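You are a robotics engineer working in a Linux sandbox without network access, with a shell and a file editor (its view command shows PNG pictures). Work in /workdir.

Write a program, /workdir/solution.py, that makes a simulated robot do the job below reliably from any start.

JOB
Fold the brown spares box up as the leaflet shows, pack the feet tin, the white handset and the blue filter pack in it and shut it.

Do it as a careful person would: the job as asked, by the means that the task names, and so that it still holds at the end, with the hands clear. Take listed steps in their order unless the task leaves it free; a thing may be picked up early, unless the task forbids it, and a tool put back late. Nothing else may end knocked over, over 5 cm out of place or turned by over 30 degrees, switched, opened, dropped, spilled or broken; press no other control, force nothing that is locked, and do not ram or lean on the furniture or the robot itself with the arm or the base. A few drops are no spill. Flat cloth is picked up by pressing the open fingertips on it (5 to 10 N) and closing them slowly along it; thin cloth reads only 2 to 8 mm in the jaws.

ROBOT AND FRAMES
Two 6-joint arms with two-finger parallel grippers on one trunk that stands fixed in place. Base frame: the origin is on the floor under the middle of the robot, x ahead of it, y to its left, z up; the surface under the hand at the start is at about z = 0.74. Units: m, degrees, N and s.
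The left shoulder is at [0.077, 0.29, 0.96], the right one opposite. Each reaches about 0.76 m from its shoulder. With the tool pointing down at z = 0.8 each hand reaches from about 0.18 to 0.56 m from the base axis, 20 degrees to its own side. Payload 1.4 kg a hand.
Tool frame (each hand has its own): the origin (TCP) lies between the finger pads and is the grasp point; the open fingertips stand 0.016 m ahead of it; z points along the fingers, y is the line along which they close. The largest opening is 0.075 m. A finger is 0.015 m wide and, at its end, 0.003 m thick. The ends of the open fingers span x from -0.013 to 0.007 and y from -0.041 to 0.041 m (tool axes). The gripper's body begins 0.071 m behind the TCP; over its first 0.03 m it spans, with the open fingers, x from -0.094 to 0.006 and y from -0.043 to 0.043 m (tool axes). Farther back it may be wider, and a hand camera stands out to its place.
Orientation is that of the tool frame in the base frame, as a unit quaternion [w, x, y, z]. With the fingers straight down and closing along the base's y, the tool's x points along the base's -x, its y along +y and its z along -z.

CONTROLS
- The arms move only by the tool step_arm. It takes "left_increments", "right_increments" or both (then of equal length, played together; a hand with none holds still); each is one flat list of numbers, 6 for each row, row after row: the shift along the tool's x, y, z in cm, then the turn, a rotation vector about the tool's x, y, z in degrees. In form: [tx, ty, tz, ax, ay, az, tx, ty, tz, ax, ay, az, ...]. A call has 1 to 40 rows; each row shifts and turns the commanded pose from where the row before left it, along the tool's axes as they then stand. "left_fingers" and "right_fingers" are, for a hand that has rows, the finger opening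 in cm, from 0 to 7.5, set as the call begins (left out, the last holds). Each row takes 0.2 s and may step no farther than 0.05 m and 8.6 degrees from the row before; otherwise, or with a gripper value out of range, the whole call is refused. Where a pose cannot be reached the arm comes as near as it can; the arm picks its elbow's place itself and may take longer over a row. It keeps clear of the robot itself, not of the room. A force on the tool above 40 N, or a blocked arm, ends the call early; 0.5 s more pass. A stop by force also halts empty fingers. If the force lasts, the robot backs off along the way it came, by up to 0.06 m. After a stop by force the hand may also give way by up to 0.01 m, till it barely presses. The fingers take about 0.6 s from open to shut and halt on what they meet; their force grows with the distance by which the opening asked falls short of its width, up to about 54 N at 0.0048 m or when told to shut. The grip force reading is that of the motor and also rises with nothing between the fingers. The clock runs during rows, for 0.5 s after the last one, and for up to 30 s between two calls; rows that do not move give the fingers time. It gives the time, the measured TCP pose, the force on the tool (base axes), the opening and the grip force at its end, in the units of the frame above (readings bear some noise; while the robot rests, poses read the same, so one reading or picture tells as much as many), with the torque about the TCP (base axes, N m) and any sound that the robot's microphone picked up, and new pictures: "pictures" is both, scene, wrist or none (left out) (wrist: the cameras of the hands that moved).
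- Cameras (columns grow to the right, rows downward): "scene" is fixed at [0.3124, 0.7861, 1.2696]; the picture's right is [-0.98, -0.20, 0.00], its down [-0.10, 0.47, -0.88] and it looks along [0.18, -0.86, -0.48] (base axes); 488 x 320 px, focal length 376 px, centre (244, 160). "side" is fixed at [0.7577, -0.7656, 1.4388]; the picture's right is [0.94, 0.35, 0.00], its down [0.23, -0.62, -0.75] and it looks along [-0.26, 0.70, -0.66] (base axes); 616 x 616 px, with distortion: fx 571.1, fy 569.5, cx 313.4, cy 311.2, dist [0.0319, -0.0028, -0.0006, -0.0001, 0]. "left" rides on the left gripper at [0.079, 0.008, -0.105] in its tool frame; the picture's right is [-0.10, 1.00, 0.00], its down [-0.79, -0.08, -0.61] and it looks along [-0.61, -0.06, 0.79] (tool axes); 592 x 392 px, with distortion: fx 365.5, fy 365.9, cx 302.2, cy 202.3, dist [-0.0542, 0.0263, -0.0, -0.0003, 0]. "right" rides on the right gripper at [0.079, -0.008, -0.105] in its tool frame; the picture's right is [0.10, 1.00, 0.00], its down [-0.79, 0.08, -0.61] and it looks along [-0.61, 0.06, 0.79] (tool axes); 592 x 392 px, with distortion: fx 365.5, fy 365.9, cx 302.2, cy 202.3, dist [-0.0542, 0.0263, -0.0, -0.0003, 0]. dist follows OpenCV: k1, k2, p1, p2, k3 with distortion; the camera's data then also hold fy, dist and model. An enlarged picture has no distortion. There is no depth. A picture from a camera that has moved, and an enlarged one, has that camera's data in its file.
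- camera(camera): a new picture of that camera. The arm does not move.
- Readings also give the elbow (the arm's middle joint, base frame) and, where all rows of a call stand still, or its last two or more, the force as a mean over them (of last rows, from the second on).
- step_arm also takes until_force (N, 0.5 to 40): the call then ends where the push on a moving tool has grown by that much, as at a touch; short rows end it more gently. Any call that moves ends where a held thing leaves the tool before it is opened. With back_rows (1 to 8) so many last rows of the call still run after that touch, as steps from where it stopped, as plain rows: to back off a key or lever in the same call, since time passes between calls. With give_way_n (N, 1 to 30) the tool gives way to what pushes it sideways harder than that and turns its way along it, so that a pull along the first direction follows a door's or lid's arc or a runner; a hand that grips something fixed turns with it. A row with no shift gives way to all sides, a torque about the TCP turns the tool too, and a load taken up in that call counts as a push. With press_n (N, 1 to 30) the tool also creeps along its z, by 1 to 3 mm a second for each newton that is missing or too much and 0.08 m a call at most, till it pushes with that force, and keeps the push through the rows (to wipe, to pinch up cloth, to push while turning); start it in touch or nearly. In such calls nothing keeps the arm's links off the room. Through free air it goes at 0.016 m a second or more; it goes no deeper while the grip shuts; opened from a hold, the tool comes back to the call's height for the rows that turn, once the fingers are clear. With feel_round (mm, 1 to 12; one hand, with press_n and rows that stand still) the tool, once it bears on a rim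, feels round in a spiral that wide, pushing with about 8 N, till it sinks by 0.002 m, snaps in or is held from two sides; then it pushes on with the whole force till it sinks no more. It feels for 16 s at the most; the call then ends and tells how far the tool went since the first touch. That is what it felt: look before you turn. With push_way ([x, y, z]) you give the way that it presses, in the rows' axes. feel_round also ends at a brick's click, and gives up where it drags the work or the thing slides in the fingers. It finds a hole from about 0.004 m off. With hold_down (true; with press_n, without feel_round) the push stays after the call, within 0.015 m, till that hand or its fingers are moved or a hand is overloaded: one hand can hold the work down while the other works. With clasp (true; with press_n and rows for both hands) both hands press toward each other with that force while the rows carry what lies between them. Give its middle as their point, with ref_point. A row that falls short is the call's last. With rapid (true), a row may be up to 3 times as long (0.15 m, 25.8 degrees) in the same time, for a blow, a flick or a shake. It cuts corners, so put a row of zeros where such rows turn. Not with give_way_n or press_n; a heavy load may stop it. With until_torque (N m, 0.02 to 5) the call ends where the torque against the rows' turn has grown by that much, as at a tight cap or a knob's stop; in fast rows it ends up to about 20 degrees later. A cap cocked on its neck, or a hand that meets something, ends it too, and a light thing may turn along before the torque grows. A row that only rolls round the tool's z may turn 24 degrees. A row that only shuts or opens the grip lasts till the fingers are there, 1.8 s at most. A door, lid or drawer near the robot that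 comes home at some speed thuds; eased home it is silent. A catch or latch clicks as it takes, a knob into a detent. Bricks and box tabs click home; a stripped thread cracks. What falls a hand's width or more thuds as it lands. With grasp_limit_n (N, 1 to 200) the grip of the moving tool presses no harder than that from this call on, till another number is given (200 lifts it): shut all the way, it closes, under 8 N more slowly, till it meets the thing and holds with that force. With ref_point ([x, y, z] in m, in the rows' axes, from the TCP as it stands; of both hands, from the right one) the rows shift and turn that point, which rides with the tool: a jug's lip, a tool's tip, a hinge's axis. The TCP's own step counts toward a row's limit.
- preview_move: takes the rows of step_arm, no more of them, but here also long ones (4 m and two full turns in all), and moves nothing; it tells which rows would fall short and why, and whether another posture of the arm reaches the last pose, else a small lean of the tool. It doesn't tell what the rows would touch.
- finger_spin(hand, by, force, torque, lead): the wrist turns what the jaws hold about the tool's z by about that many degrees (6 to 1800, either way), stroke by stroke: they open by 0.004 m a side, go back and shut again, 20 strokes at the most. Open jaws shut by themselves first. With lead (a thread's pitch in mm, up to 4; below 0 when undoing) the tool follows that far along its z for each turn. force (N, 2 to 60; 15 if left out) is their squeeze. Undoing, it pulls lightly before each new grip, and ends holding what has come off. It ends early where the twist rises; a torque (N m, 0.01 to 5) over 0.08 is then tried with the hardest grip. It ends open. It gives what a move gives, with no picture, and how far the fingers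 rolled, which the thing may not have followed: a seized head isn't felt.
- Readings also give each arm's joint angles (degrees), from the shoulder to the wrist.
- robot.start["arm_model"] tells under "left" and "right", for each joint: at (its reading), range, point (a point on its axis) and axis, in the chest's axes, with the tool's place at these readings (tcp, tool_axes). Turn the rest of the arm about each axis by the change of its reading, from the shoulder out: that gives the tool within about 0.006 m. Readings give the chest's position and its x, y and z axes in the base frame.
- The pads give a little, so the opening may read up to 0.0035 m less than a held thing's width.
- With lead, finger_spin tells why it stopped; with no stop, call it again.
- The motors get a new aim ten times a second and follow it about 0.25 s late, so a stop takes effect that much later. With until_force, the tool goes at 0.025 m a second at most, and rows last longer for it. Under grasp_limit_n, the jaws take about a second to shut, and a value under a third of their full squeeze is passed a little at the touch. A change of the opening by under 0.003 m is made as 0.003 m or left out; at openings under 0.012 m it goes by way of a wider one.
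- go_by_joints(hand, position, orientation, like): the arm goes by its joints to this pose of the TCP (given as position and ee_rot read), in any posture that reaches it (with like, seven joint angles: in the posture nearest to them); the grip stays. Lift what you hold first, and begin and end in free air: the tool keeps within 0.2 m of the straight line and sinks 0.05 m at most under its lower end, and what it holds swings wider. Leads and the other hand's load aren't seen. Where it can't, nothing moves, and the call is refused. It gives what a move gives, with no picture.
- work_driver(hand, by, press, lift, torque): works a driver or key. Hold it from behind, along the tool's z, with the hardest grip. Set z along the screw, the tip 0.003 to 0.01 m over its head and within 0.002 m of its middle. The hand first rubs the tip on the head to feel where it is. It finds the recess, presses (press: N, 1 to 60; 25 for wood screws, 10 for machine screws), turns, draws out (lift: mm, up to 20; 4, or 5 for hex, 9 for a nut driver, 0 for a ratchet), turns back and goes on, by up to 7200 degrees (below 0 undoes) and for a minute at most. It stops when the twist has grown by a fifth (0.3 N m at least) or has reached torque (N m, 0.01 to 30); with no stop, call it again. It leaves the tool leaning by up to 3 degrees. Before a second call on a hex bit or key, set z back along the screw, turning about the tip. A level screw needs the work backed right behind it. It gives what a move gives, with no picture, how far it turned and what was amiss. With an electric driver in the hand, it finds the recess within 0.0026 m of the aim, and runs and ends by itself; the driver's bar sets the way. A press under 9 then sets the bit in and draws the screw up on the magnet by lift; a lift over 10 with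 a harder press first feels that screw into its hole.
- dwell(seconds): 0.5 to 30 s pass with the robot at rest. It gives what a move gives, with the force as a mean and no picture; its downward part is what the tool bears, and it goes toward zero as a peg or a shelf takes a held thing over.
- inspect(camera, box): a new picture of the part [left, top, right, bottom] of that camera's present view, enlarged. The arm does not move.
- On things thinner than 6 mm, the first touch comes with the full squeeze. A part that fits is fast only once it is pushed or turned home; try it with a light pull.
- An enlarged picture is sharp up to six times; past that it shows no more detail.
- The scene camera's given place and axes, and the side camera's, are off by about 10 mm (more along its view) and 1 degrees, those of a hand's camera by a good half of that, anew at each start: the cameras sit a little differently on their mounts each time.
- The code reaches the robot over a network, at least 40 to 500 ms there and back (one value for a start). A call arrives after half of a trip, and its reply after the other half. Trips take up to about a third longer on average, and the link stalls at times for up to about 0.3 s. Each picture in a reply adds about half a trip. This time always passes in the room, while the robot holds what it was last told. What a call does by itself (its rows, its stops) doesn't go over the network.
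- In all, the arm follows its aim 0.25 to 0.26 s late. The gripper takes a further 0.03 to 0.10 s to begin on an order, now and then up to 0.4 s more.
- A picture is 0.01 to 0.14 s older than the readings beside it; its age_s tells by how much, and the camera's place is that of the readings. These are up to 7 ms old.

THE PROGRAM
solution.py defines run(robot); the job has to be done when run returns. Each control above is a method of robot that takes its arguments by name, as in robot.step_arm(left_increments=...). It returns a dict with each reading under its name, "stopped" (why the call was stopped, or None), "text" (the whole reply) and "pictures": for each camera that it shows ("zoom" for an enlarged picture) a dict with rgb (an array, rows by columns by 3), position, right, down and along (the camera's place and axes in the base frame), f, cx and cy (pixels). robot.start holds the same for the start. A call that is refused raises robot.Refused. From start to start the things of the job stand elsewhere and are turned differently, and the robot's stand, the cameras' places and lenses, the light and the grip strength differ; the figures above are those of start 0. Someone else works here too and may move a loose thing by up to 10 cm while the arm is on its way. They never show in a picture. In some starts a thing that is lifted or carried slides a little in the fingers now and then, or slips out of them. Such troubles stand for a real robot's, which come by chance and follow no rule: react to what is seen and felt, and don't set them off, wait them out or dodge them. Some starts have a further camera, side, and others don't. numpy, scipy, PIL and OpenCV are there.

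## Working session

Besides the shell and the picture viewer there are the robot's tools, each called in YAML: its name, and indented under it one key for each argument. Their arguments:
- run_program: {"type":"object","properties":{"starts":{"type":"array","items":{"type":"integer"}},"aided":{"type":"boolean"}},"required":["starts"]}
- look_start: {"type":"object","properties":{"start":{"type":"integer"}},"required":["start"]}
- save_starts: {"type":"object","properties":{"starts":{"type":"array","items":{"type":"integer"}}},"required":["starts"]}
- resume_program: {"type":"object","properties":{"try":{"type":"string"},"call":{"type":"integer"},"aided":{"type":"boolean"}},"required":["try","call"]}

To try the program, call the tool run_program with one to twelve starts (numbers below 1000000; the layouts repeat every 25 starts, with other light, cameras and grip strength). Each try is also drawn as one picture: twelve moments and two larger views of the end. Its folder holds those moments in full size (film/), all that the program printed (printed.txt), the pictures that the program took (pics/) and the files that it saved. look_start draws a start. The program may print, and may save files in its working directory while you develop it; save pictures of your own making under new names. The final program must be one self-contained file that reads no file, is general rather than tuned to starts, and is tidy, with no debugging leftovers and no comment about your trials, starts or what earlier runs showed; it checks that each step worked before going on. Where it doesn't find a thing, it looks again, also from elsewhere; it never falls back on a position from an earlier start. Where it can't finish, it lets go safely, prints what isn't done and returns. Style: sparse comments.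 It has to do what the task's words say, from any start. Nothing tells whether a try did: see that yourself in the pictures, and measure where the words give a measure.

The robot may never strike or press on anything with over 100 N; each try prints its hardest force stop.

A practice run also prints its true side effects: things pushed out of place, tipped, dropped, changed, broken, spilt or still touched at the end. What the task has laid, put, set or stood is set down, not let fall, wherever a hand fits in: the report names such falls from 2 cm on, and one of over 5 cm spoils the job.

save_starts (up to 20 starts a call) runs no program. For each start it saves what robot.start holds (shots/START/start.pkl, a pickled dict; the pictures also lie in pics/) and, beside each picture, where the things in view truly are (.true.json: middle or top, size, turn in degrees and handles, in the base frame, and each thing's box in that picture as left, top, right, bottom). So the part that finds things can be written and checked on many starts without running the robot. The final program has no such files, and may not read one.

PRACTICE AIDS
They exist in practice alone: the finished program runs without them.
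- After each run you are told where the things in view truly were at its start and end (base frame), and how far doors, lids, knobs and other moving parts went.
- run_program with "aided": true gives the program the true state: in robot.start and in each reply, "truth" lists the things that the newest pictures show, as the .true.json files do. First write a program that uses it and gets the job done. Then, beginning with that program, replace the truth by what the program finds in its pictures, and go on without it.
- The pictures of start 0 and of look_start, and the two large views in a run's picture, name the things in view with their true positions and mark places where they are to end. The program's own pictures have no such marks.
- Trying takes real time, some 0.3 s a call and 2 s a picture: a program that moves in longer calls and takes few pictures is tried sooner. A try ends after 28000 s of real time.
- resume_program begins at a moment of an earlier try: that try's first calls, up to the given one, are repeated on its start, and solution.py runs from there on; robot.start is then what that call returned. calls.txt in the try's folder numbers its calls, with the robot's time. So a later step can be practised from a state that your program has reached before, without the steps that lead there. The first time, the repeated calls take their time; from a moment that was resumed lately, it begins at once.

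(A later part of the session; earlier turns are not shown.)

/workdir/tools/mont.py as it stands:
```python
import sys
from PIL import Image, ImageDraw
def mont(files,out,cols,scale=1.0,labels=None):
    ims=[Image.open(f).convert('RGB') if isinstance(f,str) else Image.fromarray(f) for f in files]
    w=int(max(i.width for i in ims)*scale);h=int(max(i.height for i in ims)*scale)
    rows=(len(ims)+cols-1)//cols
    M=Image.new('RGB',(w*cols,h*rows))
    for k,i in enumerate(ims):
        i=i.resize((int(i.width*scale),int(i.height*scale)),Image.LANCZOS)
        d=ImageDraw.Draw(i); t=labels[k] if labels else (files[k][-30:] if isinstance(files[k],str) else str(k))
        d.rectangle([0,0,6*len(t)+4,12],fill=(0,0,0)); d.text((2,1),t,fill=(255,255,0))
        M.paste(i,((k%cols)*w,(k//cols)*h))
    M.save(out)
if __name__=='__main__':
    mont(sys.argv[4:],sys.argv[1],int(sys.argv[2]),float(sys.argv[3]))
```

View /workdir/runs/071_start160/film.png

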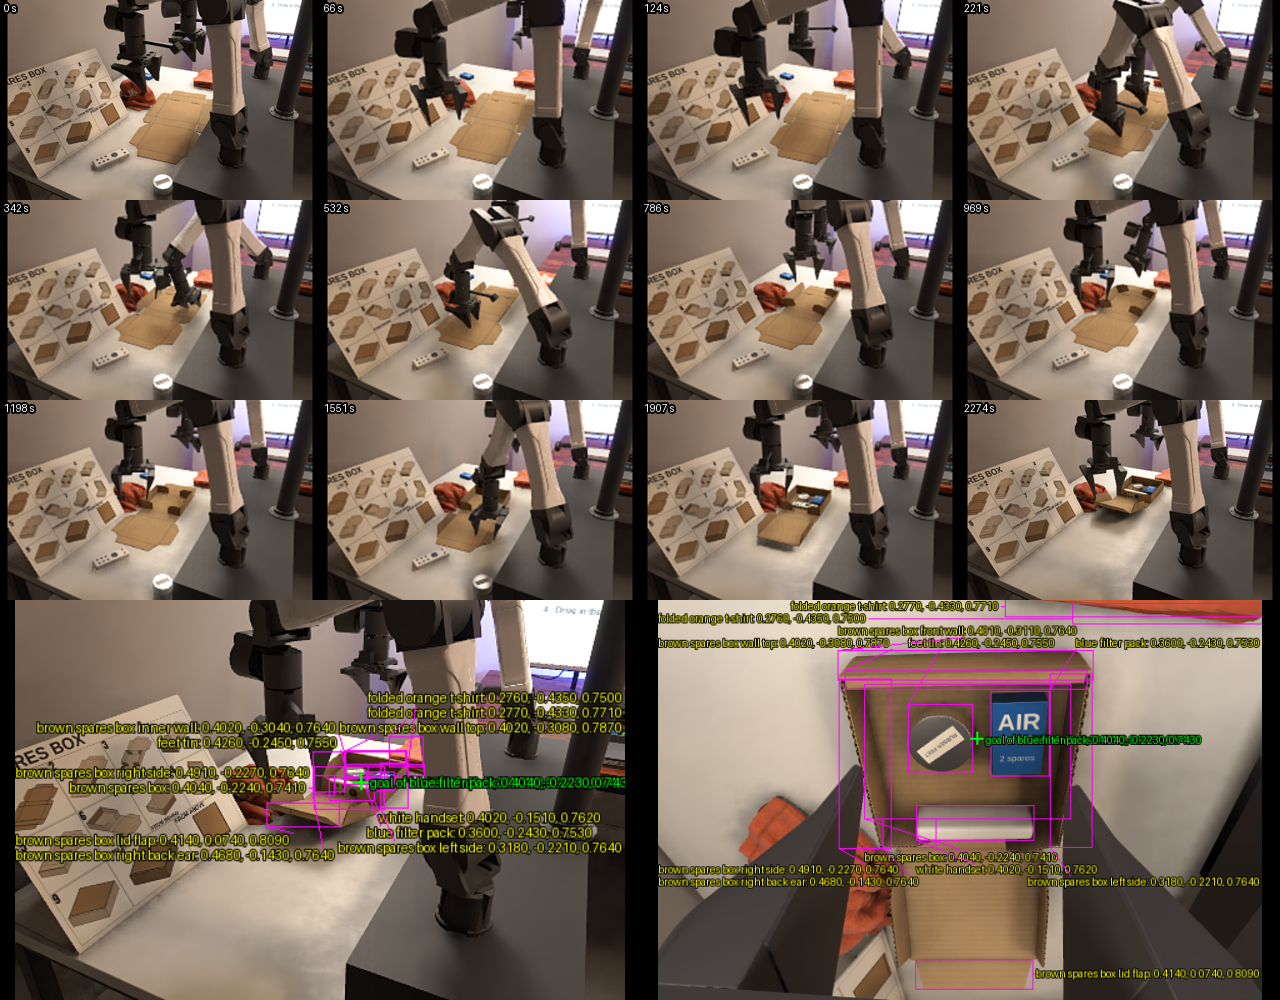

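View /workdir/runs/071_start152/film.png

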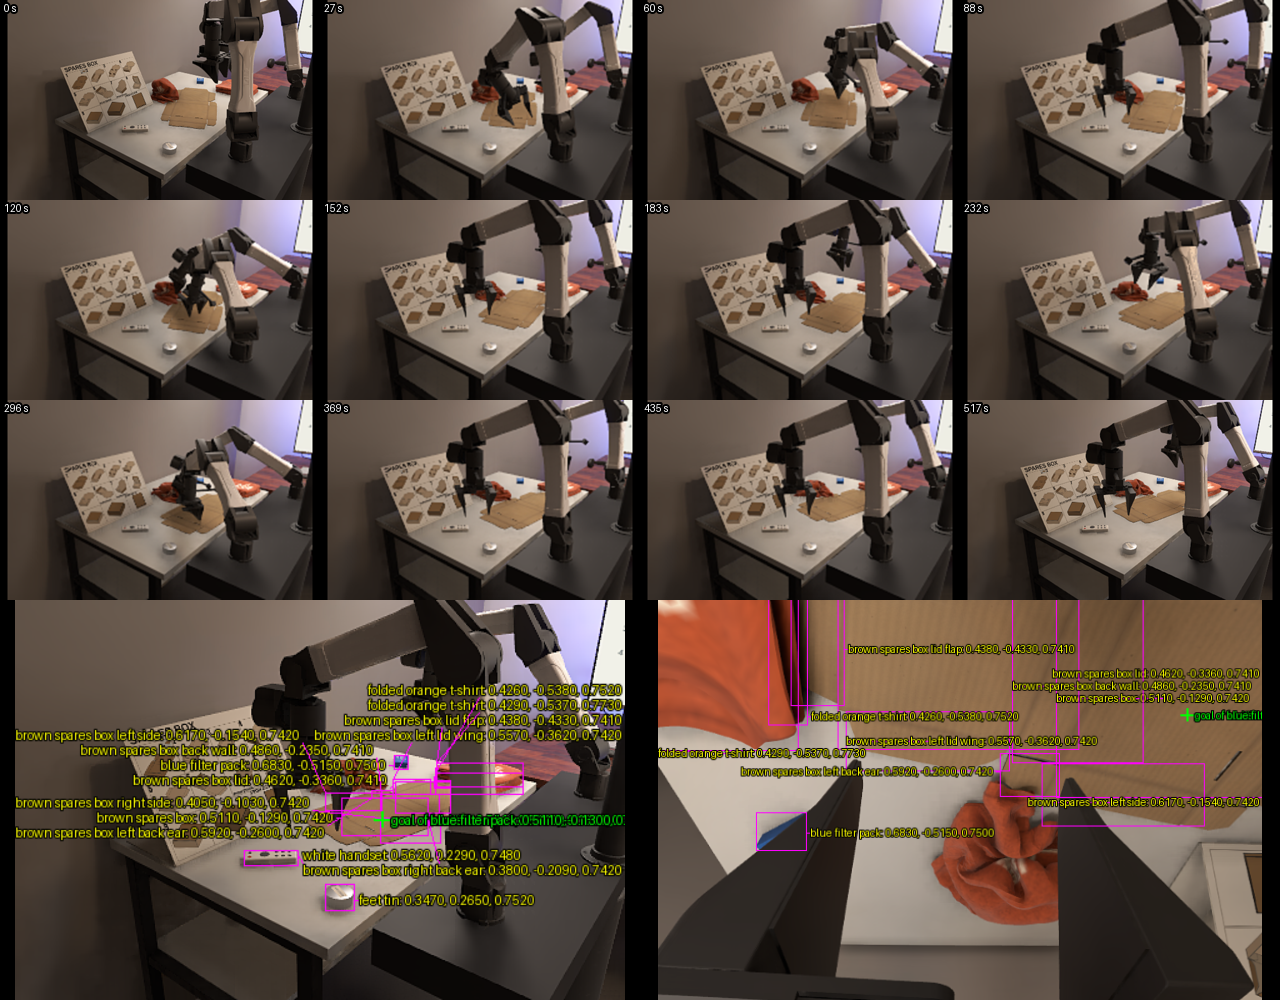

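```bash
cd /workdir; cat src/60_work.py; cat src/30_plan.py | sed -n 60,140p; cat exp/b1.py; cat tools/resume.py | head -60
```

```text
# ---------------------------------------------------------------- working at the table

# Places of the left hand (x, y, z, heading, lean, toward) that show the table and the arm's errors.
SURVEY = ((0.30, 0.20, 0.95, 70, 0, 0), (0.34, 0.18, 0.85, 40, 30, 90), (0.33, 0.35, 0.87, 30, 35, -100),
          (0.27, 0.15, 0.85, 25, 30, -85), (0.36, 0.21, 0.85, 5, 30, 70), (0.38, 0.28, 0.95, 0, 10, 0),
          (0.30, 0.25, 0.95, -50, 0, 0), (0.27, 0.16, 0.85, -60, 35, -125), (0.31, 0.31, 0.86, -80, 30, -55),
          (0.29, 0.20, 0.92, -100, 30, 5), (0.42, 0.23, 0.87, -125, 35, 15), (0.36, 0.13, 0.85, -125, 30, -70),
          (0.30, 0.30, 0.95, -100, 0, 0))
# Spots that the left camera searches for a thing; those of the right one lie opposite.
SEARCH = ((0.66, 0.22), (0.66, 0.42), (0.38, 0.42), (0.42, 0.1), (0.22, 0.3))
RESTING = {hand: (vec(0.33, 0.36 * k, 0.93), tool_axes(-40 * k)) for hand, k in HANDS.items()}
EYE, SIGHT = vec(0.078, 0, -0.121), unit((-0.45, 0, 0.9))
HARD = 200


def other(hand):
    return "left" if hand == "right" else "right"


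def nearer_hand(point):
    return "left" if point[1] > 0 else "right"


class Worker:
    """Looks, plans and moves."""

    def __init__(self, robot):
        self.arms, self.box, self.table = Arms(robot), Box(), None
        self.things = self.tin, _, _ = Tin(), Handset(), Pack()
        self.rng = np.random.default_rng(0)
        self.balances, self.retries, self.wariness = {}, 0, 0

    @property
    def front_hand(self):
        return "left" if self.box.mirror > 0 else "right"

    @property
    def back_hand(self):
        return other(self.front_hand)

    def newest_views(self, hands):
        views = [View(self.arms, hand, self.arms.reading["pictures"][hand]) for hand in hands]
        for view in views:
            if self.table:
                view.balance(*self.balances[view.hand])
                view.mind_floor(self.table.edge)
        return views

    def views_from(self, poses):
        try:
            self.arms.travel(poses, fingers=75, rest=2, pictures="wrist")
        except Hindered as why:
            print(f"looking: {why}")
            self.clear()
            return []
        return self.newest_views(poses)

    def survey(self):
        """Finds the blank and calibrates both arms on its outline."""
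        for _ in range(3):
            views = []
            for x, y, z, heading, lean, toward in SURVEY:
                views += self.views_from({hand: (vec(x, k * y, z), tool_axes(k * heading, lean, k * toward))
                                          for hand, k in HANDS.items()})
            for hand in HANDS:
                self.balances[hand] = camera_balance([view for view in views if view.hand == hand])
            for view in views:
                view.balance(*self.balances[view.hand])
            if self.box.discover(views, self.arms):
                break
        else:
            raise Failed("finding the flat box")
        self.table = Table(views)
        for thing in self.things:
            thing.find(views, self.table)
        return views

    def aim(self, hand, focus, heading, distance):
        """A pose that shows the focus in the upper part of the hand's picture, clear of the fingers."""
        def pose(c):
            R = tool_axes(c.heading, c.lean, bearing(focus - arm_base(hand)))
            return focus - R @ (c.distance * SIGHT + EYE), R

        return pose(choose(self.arms, self.table.heaps,
                           lambda c: [{hand: ([pose(c)], 75)}, 1000 * (pose(c)[0][2] - TABLE) - 85],
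                           dict(heading=(heading - 60, heading, heading + 60, 20), lean=(-30, 0, 45, 10),
                                distance=(distance - 0.05, distance, distance + 0.15, 10)), self.rng))

    def look(self, creases=(), hoped=None):
        """Finds the box again from both sides, measures these creases and notes what lies about."""
        box, before = self.box, (self.box.place, dict(self.box.angles))
        lid_up = "back" in creases or box.angles["back"] > 10
        behind = 255 if lid_up else 200 if set(creases) & set(carried_by(["lid"])) else 120
        frame = box_frame(*np.clip(box.place[:2], (0.36, -0.2), (0.48, 0.2)), -box.mirror * np.pi / 2, box.mirror)
        packed = {thing: box.frame.local(thing.frame().origin) for thing in self.things if thing.packed}
        views = []
        for turn, shift, enough in ((0, 0.024, 0.75), (20, 0.16, 0.4), (-20, 0.16, 0.3)):
            for pair in (((-55, -95), (behind, 80 if lid_up else 50)), ((-150, -60), (265, 65))):
                views += self.views_from({hand: self.aim(hand, frame.at(0, y), box.mirror * (heading + turn), 0.35)
                                          for hand, (y, heading) in zip((self.front_hand, self.back_hand), pair)})
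            views = views[-4:] if turn < 0 else views
            box.place = before[0]
            box.angles.update(before[1])
            box.follow(views, creases, hoped, shift)
            if box.agreement(views) > enough:
                break
        else:
            raise Failed("finding the box again")
        for hand in HANDS:
            self.arms.anchor(hand)
        for thing, at in packed.items():
            thing.place[:2] = box.frame.world(at)[:2]
        for thing in self.things:
            if thing.place is not None:
                thing.find(views, self.table, 0.04 if thing.packed else 0.11, 0.76)
        return views

    def rest(self, hand):
        """Takes a hand out of the other's way."""
        if np.linalg.norm(self.arms.pose(hand)[0] - RESTING[hand][0]) > 0.02:
            self.arms.travel({hand: RESTING[hand]}, rest=0)

    def views_of(self, hand, spot, distance, turn=0.0):
        focus = vec(*spot[:2], TABLE)
        self.rest(other(hand))
        return self.views_from({hand: self.aim(hand, focus, bearing(focus - arm_base(hand)) + turn, distance)})

    def locate(self, thing):
        """Looks for a thing where it last lay, then all over the table."""
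        for turn in (0, -40, 40):
            if thing.place is not None:
                if thing.find(self.views_of(nearer_hand(thing.place), thing.place, 0.29, turn), self.table, 0.11):
                    return
            views = [view for hand, k in HANDS.items() for x, y in SEARCH
                     for view in self.views_of(hand, (x, k * y), 0.35, k * turn)]
            if thing.find(views, self.table):
                return
        raise Failed(f"finding the {thing.name}")

    def plan(self, stages, least=-10, **ranges):
        choice = choose(self.arms, self.table.heaps, stages, ranges, self.rng, 25 + self.wariness)
        if choice.room < least:
            raise Cramped("the hands have no room there")
        return choice

    def plan_held(self, work, avoid=None, press=18, height=CARD, **ranges):
        """Plans the (poses, opening) of one hand while the other presses on the card."""
        frame = self.box.frame

        def stages(c):
            c.hold = frame.pose(c.hold_x, c.hold_y, height - 1, c.hold_heading, c.hold_lean_x, c.hold_lean_y,
                                push=(0, 0, -press))
            yield {c.hand: work(c), other(c.hand): ([c.hold], c.spread)}
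            if abs(c.hold_y) < HALF:
                yield room_in_box(frame, c.hold, 0) + 14
            if avoid is not None:
                yield room_from(avoid, c.hold)

        holds = dict(hold_x=(-25, 0, 45, 2), hold_heading=(60, 180, 300, 1), hold_lean_x=(-30, 0, 10, 3),
                     hold_lean_y=(-35, 0, 35, 3), spread={0: 0})
        return self.plan(stages, **{**holds, **ranges})

    def go(self, hand, *poses, **options):
        self.arms.move({hand: list(poses)}, **options)

    def home_in(self, hand, pose, bias, **options):
        """Reaches a pose against a level spring by aiming beyond it; gives the bias that this took."""
        for tries in (2, 1, 0):
            self.go(hand, (pose[0] + bias, *pose[1:]), step=0.008, rest=2, **options)
            miss = pose[0] - self.arms.pose(hand)[0]
            if not tries or np.linalg.norm(miss[:2]) < 0.003:
                return bias
            bias = np.clip(bias + (0.9, 0.9, 0) * np.clip(miss, -0.007, 0.007), -0.016, 0.016)

    def squeeze(self, hand, opening, force=HARD):
        self.go(hand, self.arms.standing(hand), fingers=opening, grasp_limit_n=force, rest=2)

    def hold_down(self, c):
        holder = other(c.hand)
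        meeting = {holder: ([raised(c.hold, 0.1), c.hold[:2]], c.spread), c.hand: ([self.arms.standing(c.hand)], 75)}
        if tightness(self.arms, [], meeting) < 5:
            self.rest(c.hand)
        self.arms.travel({holder: raised(c.hold, 0.1)}, fingers=c.spread, grasp_limit_n=HARD, rest=0)
        self.go(holder, raised(c.hold, 0.012), step=0.02, rest=0)
        self.go(holder, c.hold[:2], step=0.005)
        self.arms.bear(holder, c.hold[2])

    def begin_held(self, c, start, opening):
        """Presses the card down with one hand and brings the other to its start."""
        self.hold_down(c)
        self.arms.travel({c.hand: start}, fingers=opening, grasp_limit_n=HARD, rest=0)

    def withdraw(self, hand):
        """Lets go and lifts the hand clear of the work."""
        arms = self.arms
        for backing in (0.3, 0.0, 0.6, 0.3):
            p, R = arms.pose(hand)
            height = max(TABLE + 0.1 - p[2], 0.0)
            if height < 0.01 and arms.goal[hand]:
                return
            try:
                arms.bear(hand, NO_PUSH)
                if arms.opening(hand) > 1.5:
                    self.go(hand, arms.standing(hand), fingers=arms.opening(hand) + 30, rest=2)
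                back = p - backing * height * R[:, 2]
                self.go(hand, (back, R), (vec(*back[:2], p[2] + height), R), rest=0)
                return
            except Hindered:
                continue

    def clear(self):
        """Frees both hands, the one that holds the work down last."""
        arms = self.arms
        for hand in sorted(HANDS, key=lambda h: -arms.standing(h)[2][2]):
            self.withdraw(hand)
            p, R = arms.pose(hand)
            if np.linalg.norm(p - arms.pose(other(hand))[0]) < 0.25:
                try:
                    self.go(hand, (p + (0, 0.07 * HANDS[hand], 0.01), R), rest=0)
                except Hindered:
                    continue
    x, y, z = (1000 * (points - pose[0]) @ pose[1]).T
    thickness, flare = finger_section(-z)
    return np.max([x - 6, -x - flare, np.abs(y) - opening / 2 - thickness, z], axis=0).min(initial=50)


def room_in_box(frame, pose, opening):
    """How far the fingers stay from the walls, in mm."""
    points = frame.local(finger_points(pose, opening))
    return np.min((81, 77) - np.abs(points[points[:, 2] < WALL + 7, :2]), initial=50)


def room_from(points, pose):
    """How far the hand's body and camera stay from the points, in mm."""
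    balls = pose[0] + HAND_BALLS[2:, :3] @ pose[1].T
    return 1000 * (cdist(points, balls) - HAND_BALLS[2:, 3]).min()


def led_poses(hand, poses):
    """The commands lie beyond the poses that push hard, and need room as well."""
    led = []
    for p, R, *push in poses:
        if push and np.abs(push[0]).max() > 8:
            q = solve_joints(hand, p, R)
            led.append(chain(hand, q + joint_load(hand, q, push[0]) / STIFFNESS)[2:])
    return led


def tightness(arms, obstacles, stage):
    """The least room, in mm, that the hands' (poses, opening) leave; a degree counts as 2.5 mm."""
    if not isinstance(stage, dict):
        return stage
    room, covers = [], []
    for hand, (poses, opening) in stage.items():
        margin, balls = arm_room(hand, poses + led_poses(hand, poses), opening, arms.cal[hand])
        slack = 8 * (np.arange(len(margin)) >= len(poses))
        plinth = np.maximum(np.maximum(balls - (0.162, 0.47, 0.88), (-1, -0.47, 0.76) - balls), 0)
        plinth = 1000 * (np.linalg.norm(plinth, axis=2) - BALL_RADII).min(1) - 8
        shoulder = 1000 * (np.linalg.norm((balls - arm_base(hand))[:, :-2, :2], axis=2) - BALL_RADII[:-2]).min(1) - 55
        room += [(np.minimum.reduce([2.5 * margin, plinth, shoulder]) + slack).min(),
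                 1000 * (balls[:len(poses), 2:, 2] - BALL_RADII[2:] - TABLE).min()]
        covers.append(balls.reshape(-1, 3))
        if len(obstacles):
            body = balls[:len(poses), 2:].reshape(-1, 3) + arms.cal[hand][6:9]
            room.append(1000 * (cdist(body, obstacles).min(1) - np.resize(BALL_RADII[2:], len(body))).min())
    if len(covers) == 2:
        a, b = [np.resize(BALL_RADII, len(c)) for c in covers]
        room.append(1000 * (cdist(*covers) - a[:, None] - b).min() - 10)
    return min(room)


def choose(arms, obstacles, stages, ranges, rng, enough=25.0):
    """Picks the values that leave the arms most room in all the stages that they give.

    A range is (low, liked, high, cost of straying) or a dict of options and their costs.
    """
    bounds = [(0, 0, len(r) - 1e-6, 0) if isinstance(r, dict) else r for r in ranges.values()]
    low, liked, high, weight = np.array(bounds, float).T

    def judged(x):
        cost = weight @ ((x - liked) / np.maximum(high - liked, liked - low).clip(1e-6)) ** 2
        choice = SimpleNamespace(**dict(zip(ranges, x)))
        for (name, options), value in zip(ranges.items(), x):
            if isinstance(options, dict):
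                option = list(options)[int(value)]
                setattr(choice, name, option)
                cost += options[option]
        choice.room = min(tightness(arms, obstacles, stage) for stage in stages(choice))
        return cost - min(choice.room, enough), x, choice

    tried = [judged(liked)]
    if tried[0][2].room >= enough:
        return tried[0][2]
    tried += [judged(x) for x in rng.uniform(low, high, (25 * len(low), len(low)))]
    for spread, kept in ((0.25, 12), (0.2, 8), (0.15, 4), (0.1, 2), (0.06, 1), (0.03, 1)):
        tried = sorted(tried, key=lambda t: t[0])[:kept]
        for i in np.arange(12 * len(low)) % kept:
            change = spread * (high - low) * rng.normal(size=len(low)) * (rng.random(len(low)) < 0.5)
            tried[i] = min(tried[i], judged(np.clip(tried[i][1] + change, low, high)), key=lambda t: t[0])
    return tried[0][2]
def body(J):
    steps=dict(survey=J.survey,free=J.free_blank,sides=J.fold_sides,ears=J.fold_ears,front=J.fold_front,creased=J.crease_lid,packed=J.pack_all,shut=J.close)
    names=list(steps);a,_,b=opt('STEPS','-').partition('-')
    for n in names[names.index(a or 'survey'):names.index(b or ('shut' if _ else a))+1]: steps[n]();J.mark(n)
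import sys,glob,pickle,zlib
n=sys.argv[1].replace('.','_start');d=sorted(glob.glob('/workdir/runs/'+n+'*'*('_' not in n)))[-1];k=sys.argv[2]
m=pickle.load(open(d+'/marks.pkl','rb'))[int(k) if k.isdigit() else k]
print('STATE=',repr(m));print(d.split('/')[-1],'call',pickle.loads(zlib.decompress(m))['call'],file=sys.stderr)
```

```bash
cd /workdir; P=runs/071_start160/pics; python3 tools/mont.py view/a160.png 4 0.8 $P/887_right.png $P/904_right.png $P/905_right.png $P/910_right.png $P/916_right.png $P/917_right.png $P/920_left.png $P/920_right.png $P/939_left.png $P/939_right.png $P/940_left.png $P/940_right.png $P/961_left.png $P/961_right.png $P/970_left.png $P/970_right.png; cat src/20_motion.py; cat src/50_sight.py | sed -n 130,270p
```

```text
# ---------------------------------------------------------------- motion

STIFFNESS = vec(75, 75, 75, 20, 11, 11)
DROOP = np.radians([0, 0.12, 0.25, 0, 0, 0])
NO_PUSH = np.zeros(6)


def joint_load(hand, q, push):
    """The joint torques that give a force and a torque at the fingertips."""
    points, axes, p, _ = chain(hand, q)
    return np.cross(axes, p - points) @ push[:3] + axes @ push[3:]


class Arms:
    """Moves both tools along true paths, leading each joint by its friction."""

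    def __init__(self, robot):
        self.robot = robot
        self.reading = robot.start
        self.cal = {h: np.zeros(len(ARM_SIGMA)) for h in HANDS}
        self.command = {h: self.read_pose(h) for h in HANDS}
        self.way = {h: np.zeros(6) for h in HANDS}
        self.goal = {h: None for h in HANDS}
        self.aimed = {h: self.joints(h) for h in HANDS}
        self.leading = {h: np.zeros(6) for h in HANDS}
        self.adrift = set(HANDS)
        self.heard = ""

    def read_pose(self, hand):
        return chain(hand, self.joints(hand))[2:]

    def joints(self, hand):
        """The joint readings, refined by the finer position reading."""
        a = self.reading[hand + "_joint angles"]
        side = HANDS[hand]
        q = np.radians([-side * a[0], a[1], a[3], a[4], side * (a[5] - 90), -side * a[6]])
        points, axes, p, R = chain(hand, q)
        J = np.cross(axes, p - points)
        return q + J @ np.linalg.solve(J.T @ J, self.reading[hand + "_position"] + R @ TIP - p)

    def pose(self, hand):
        q = self.joints(hand)
        if self.goal[hand]:
            q = q - SAG * joint_load(hand, q, self.goal[hand][2])
        return true_pose(hand, q, self.cal[hand], self.way[hand])

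    def standing(self, hand):
        return self.goal[hand] or (*self.pose(hand), NO_PUSH)

    def opening(self, hand):
        return 1000 * self.reading[hand + "_gripper_width"]

    def grip(self, hand):
        return self.reading[hand + "_finger_force"]

    def send(self, commands, holding=False, preview=False, **options):
        """Plays equally long lists of commanded poses, split to fit the limits of a row.

        Unless the jaws are meant to be holding something, it goes on when a panel leaves them.
        """
        rows = {h: [] for h in commands}
        ends = []
        last = {h: self.command[h] for h in commands}
        for i in range(len(next(iter(commands.values())))):
            parts = int(max(max(np.linalg.norm(c[i][0] - last[h][0]) / 0.045,
                                np.linalg.norm(log_rot(last[h][1].T @ c[i][1])) / 0.145)
                            for h, c in commands.items())) + 1
            first = dict(last)
            for k in range(1, parts + 1):
                for h, c in commands.items():
                    (p0, R0), (p, R) = last[h], between(first[h], c[i], k / parts)
                    shift = R0.T @ (p - R @ TIP - p0 + R0 @ TIP)
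                    rows[h].append(np.r_[100 * shift, np.degrees(log_rot(R0.T @ R))])
                    last[h] = (p, R)
                ends.append(dict(last))
        for i in range(0, len(ends), 40):
            before = {h: self.joints(h) for h in HANDS}
            call = {h + "_increments": np.ravel(r[i:i + 40]).tolist() for h, r in rows.items()}
            if preview and "fall short" in self.robot.preview_move(**call)["text"]:
                self.goal.update(dict.fromkeys(commands))
                raise Hindered("the way is out of reach")
            self.reading = self.robot.step_arm(**call, **options)
            self.heard += self.reading.get("heard") or ""
            self.command.update(ends[min(i + 40, len(ends)) - 1])
            for h in HANDS:
                self.way[h] = np.clip(self.way[h] + (self.joints(h) - before[h]) / PLAY, -1, 1)
                trail = solve_joints(h, *self.command[h]) - self.joints(h)
                sliding = np.abs(trail) > 0.6 * friction_band(h, self.joints(h))
                moved = np.abs(self.joints(h) - before[h]) > 0.003
                self.way[h] = np.where(sliding & moved, np.sign(trail), self.way[h])
            stop = self.reading["stopped"]
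            why = stop or "".join(f"{key}: {text}" for key, text in self.reading.items() if "out of reach" in key)
            if why:
                halted, aims = list(HANDS if stop else commands), dict(self.command)
                self.command.update({h: self.read_pose(h) for h in halted})
                self.adrift.update(halted)
                if holding or "left the tool" not in why:
                    self.goal.update(dict.fromkeys(halted))
                    raise Hindered(why)
                row = re.search(r"row (\d+)", why)
                remaining = ends[i + (int(row[1]) if row else 40):] + 2 * ends[-1:]
                self.send({h: [end.get(h, aims[h]) for end in remaining] for h in HANDS}, True, **options)
                return

    def lead(self, hand, pose, push):
        """The command that makes the soft joints reach a pose and push with a force."""
        q = motor_joints(hand, pose, self.cal[hand])
        nearest = true_pose(hand, np.clip(q, JOINT_LOW, JOINT_HIGH), self.cal[hand])
        if np.linalg.norm(nearest[0] - pose[0]) > 0.022:
            raise Hindered(f"a pose is out of the {hand} hand's reach")
        moving = np.abs(q - self.aimed[hand]) > 0.001
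        self.leading[hand] = np.where(moving, np.sign(q - self.aimed[hand]), self.leading[hand])
        self.aimed[hand] = np.where(moving, q, self.aimed[hand])
        aim = (q + self.leading[hand] * (0.85 * friction_band(hand, q) + PLAY) - DROOP
               + joint_load(hand, q, push) * (1 / STIFFNESS + SAG))
        return chain(hand, np.clip(aim, JOINT_LOW + 0.03, JOINT_HIGH - 0.03))[2:]

    def anchor(self, hand):
        """The command drifts as rows add up and is lost at a stop; this sets it afresh."""
        p, R = self.command[hand]
        try:
            self.reading = self.robot.go_by_joints(
                hand=hand, position=(p - R @ TIP).tolist(),
                orientation=np.roll(Rotation.from_matrix(R).as_quat(), 1).tolist(),
                like=list(self.reading[hand + "_joint angles"]))
        except self.robot.Refused:
            return
        self.adrift.discard(hand)

    def travel(self, goals, load=((0, 0, 0),), **options):
        """Goes through free air by the joints, keeping the load's points (in the tool's axes) from dipping."""
        def lowest(pose):
            return pose[0][2] + (load @ pose[1][2]).min()

        paths = {}
        for h, goal in goals.items():
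            if h in self.adrift:
                self.anchor(h)
            ends = self.standing(h), goal
            q0, q1 = (motor_joints(h, pose[:2], self.cal[h]) for pose in ends)
            floor = min(*map(lowest, ends), TABLE + 0.1)
            poses = [true_pose(h, q0 + t * (q1 - q0), self.cal[h]) for t in (0.2, 0.4, 0.6, 0.8)]
            paths[h] = [raised(pose, max(floor - lowest(pose), 0)) for pose in poses] + [goal]
        self.move(paths, step=0.04, turn=8, **options)

    def bear(self, hand, push, pose=None, **options):
        """Pushes from where the hand stands, or from a pose close by."""
        pose = (pose or self.pose(hand))[:2]
        self.goal[hand] = (*pose, self.standing(hand)[2])
        self.aimed[hand] = motor_joints(hand, pose, self.cal[hand])
        self.leading[hand] = np.zeros(6)
        self.move({hand: [(*pose, np.r_[push, 0, 0, 0][:6])]}, **options)

    def move(self, paths, step=0.03, turn=6.0, rest=1, fingers=None, **options):
        """Moves each hand through its waypoints (point, axes[, push]); the hands share the legs."""
        commands = {h: [] for h in paths}
        last = {h: self.standing(h) for h in paths}
        for i in range(max(len(w) for w in paths.values())):
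            to = {h: (*w[min(i, len(w) - 1)], NO_PUSH)[:3] for h, w in paths.items()}
            n = int(max(max(np.linalg.norm(to[h][0] - last[h][0]) / step,
                            np.degrees(np.linalg.norm(log_rot(last[h][1].T @ to[h][1]))) / turn,
                            (np.linalg.norm(to[h][2][:3]) - np.linalg.norm(last[h][2][:3])) / 2.5)
                        for h in paths)) + 1
            for h in paths:
                for t in np.arange(1, n + 1) / n:
                    push = last[h][2] + t * (to[h][2] - last[h][2])
                    commands[h].append(self.lead(h, between(last[h], to[h], t), push))
            last = to
        self.goal.update(last)
        options.update({h + "_fingers": float(np.clip(fingers, 0, 75)) / 10
                        for h in paths if fingers is not None})
        self.send({h: c + c[-1:] * rest for h, c in commands.items()}, **options)


VIEW_NOISE = np.diag([0.0003 ** 2] * 3 + [0.001 ** 2] * 3)


class Box:
    """Where the box is believed to lie and how far each crease is folded."""

    def __init__(self):
        self.place, self.mirror = vec(0.42, 0.0, 0.0), 1
        self.angles = dict.fromkeys(PANELS, 0.0)

    @property
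    def frame(self):
        return box_frame(*self.place, self.mirror)

    def rim(self):
        return self.frame.world(Shape(self.angles).rim()[0])

    def search(self, views, shift, turn, names=PANELS):
        """Tries places up to shift (m) and turn (degrees) away, coarsely first."""
        shape = Shape(self.angles)
        outlines = [view.outline(self.frame, shape, names) for view in views]

        def scores(moves, margin, stride):
            turns = Rotation.from_rotvec(moves[:, 2:] * UP).as_matrix().transpose(0, 2, 1)
            total = 0.0
            for view, (points, aside) in zip(views, outlines):
                for sign, image in ((-1, view.card - view.table), (1, view.table - view.card)):
                    probes = (points + sign * margin * aside - self.frame.origin)[::stride] @ turns
                    probes += (self.frame.origin + moves * (1, 1, 0))[:, None]
                    total = total + view.sample(image, view.pixels(probes)).sum(1)
            return total

        def grid(step, shifts, turns):
            cells = np.mgrid[-shifts:shifts + 1, -shifts:shifts + 1, -turns:turns + 1]
            return cells.reshape(3, -1).T * (step, step, step / 0.2)

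        step = max(shift / 10, 0.008)
        moves = grid(step, round(shift / step), round(np.radians(turn) * 0.2 / step))
        while True:
            stride = 6 if len(moves) > 2000 else 2
            found = np.concatenate([scores(moves[i:i + 5000], 0.8 * step + 0.002, stride)
                                    for i in range(0, len(moves), 5000)])
            moves, step = moves[np.argsort(-found)[:30]], step / 2
            if step < 0.0012:
                break
            moves = np.unique((moves[:, None] + grid(step, 1, 1)).reshape(-1, 3).round(6), axis=0)
        self.place = self.place + moves[0]

    def refine(self, views, reaches, names=PANELS, arms=None):
        """Lays the outline on the edges; given the arms, it also corrects their calibration."""
        shape, count = Shape(self.angles), len(ARM_SIGMA) if arms else 0
        slots = {hand: 3 + i * count + np.arange(count) for i, hand in enumerate(HANDS)}
        scale = np.r_[0.05, 0.05, 0.2, ARM_SIGMA[:count]]

        def relative(view, change):
            frame = box_frame(*(self.place + change[:3]), self.mirror)
            eye, axes = view.place(arms.cal[view.hand] + change[3:] if arms else None)
            return axes.T @ (frame.origin - eye), axes.T @ frame.axes

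        for reach in reaches:
            H, g = np.eye(3 + 2 * count), np.zeros(3 + 2 * count)
            if arms:
                g[3:] = np.concatenate([-arms.cal[hand] / ARM_SIGMA for hand in HANDS])
            for view in views:
                p0, R0 = relative(view, 0 * scale)
                J = np.zeros((6, len(g)))
                for slot, change in zip(np.r_[0:3, slots[view.hand]], 1e-3 * np.diag(scale)):
                    p, R = relative(view, change)
                    turn = R @ np.linalg.inv(R0)
                    J[:, slot] = 1e3 * np.r_[p - turn @ p0, turn[2, 1], turn[0, 2], turn[1, 0]]
                weight, pull = view.pull(self.frame, shape, names, reach)
                trust = J.T @ np.linalg.inv(np.eye(6) + weight @ VIEW_NOISE)
                H, g = H + trust @ weight @ J, g + trust @ pull
            change = np.linalg.solve(H, g)
            self.place = self.place + change[:3] * scale[:3]
            for hand in HANDS if arms else ():
                arms.cal[hand] = arms.cal[hand] + change[slots[hand]] * ARM_SIGMA

    def discover(self, views, arms):
        """Finds the flat blank, either way round, and calibrates the arms on it; tells if it fits."""
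        self.search(views[12:20], 0.28, 180)
        found = self.place, np.r_[self.frame.at(0, LID + FLAP - RIDGE - INNER)[:2], self.place[2] + np.pi]
        for widest in (40, 70):
            for self.place in found:
                self.mirror = 1 if np.sin(self.place[2]) < 0 else -1
                self.refine(views, (widest, widest, 40, 30, 30, 20, 12, 6, 3, 2, 2), arms=arms)
                if self.agreement(views) > 0.9:
                    return True
                arms.cal = {hand: 0 * ARM_SIGMA for hand in HANDS}
        return False

    def measure(self, views, creases, guesses):
        """Turns one crease after the other, from each guess, to the angles that the pictures bear out."""
        frame = self.frame
        names = set(carried_by(creases) + [PANELS[name].parent for name in creases])

        def support(angles):
            shape = Shape(angles)
            return sum(view.support(frame, shape, names) for view in views)

        def turned(angles, name, by, carry):
            changed = {**angles, name: angles[name] + by}
            for child in creases:
                if PANELS[child].parent == name and not carry:
                    changed[child] -= by * (PANELS[child].axis @ PANELS[name].axis)
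            return changed

        def improved(angles, changes):
            for name in creases:
                scale = 0.5 if name in ("back", "lid") else 1.0
                tried = [turned(angles, name, by * scale, carry) for by in changes
                         for carry in {True, name not in ("front", "ridge", "back", "lid")}]
                angles = max([angles] + [a for a in tried if all(foldable(n, a[n]) for n in creases)], key=support)
            return angles

        best = max((improved(improved({**self.angles, **guess}, range(-20, 21, 4)), range(-124, 125, 4))
                    for guess in guesses), key=support)
        for changes in (range(-12, 13, 2), range(-4, 5), range(-2, 3)):
            best = improved(best, changes)
        self.angles.update(best)

    def follow(self, views, creases=(), hoped=None, shift=0.024):
        """Finds the box where it has moved to, and how far these creases stand now."""
        steady = [name for name in PANELS if name not in carried_by(creases)]
        self.search(views, shift, 300 * shift, steady)
        self.refine(views, (4, 2), steady)
        if creases:
            self.measure(views, creases, [{}, dict(zip(creases, hoped))] if hoped else [{}])
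            self.refine(views, (2,))

    def agreement(self, views):
        """The share of the outline in sight that has card inside it and table outside."""
        shape, right, wrong = Shape(self.angles), 0.0, 0.0
        for view in views:
            lines, _ = view.across(*view.outline(self.frame, shape), vec(-3, 3))
            card, table = view.sample(view.card, lines), view.sample(view.table, lines)
            right += card[:, 0] @ table[:, 1]
            wrong += np.maximum(table[:, 0], card[:, 1]).sum()
        return right / (right + wrong + 10)
```

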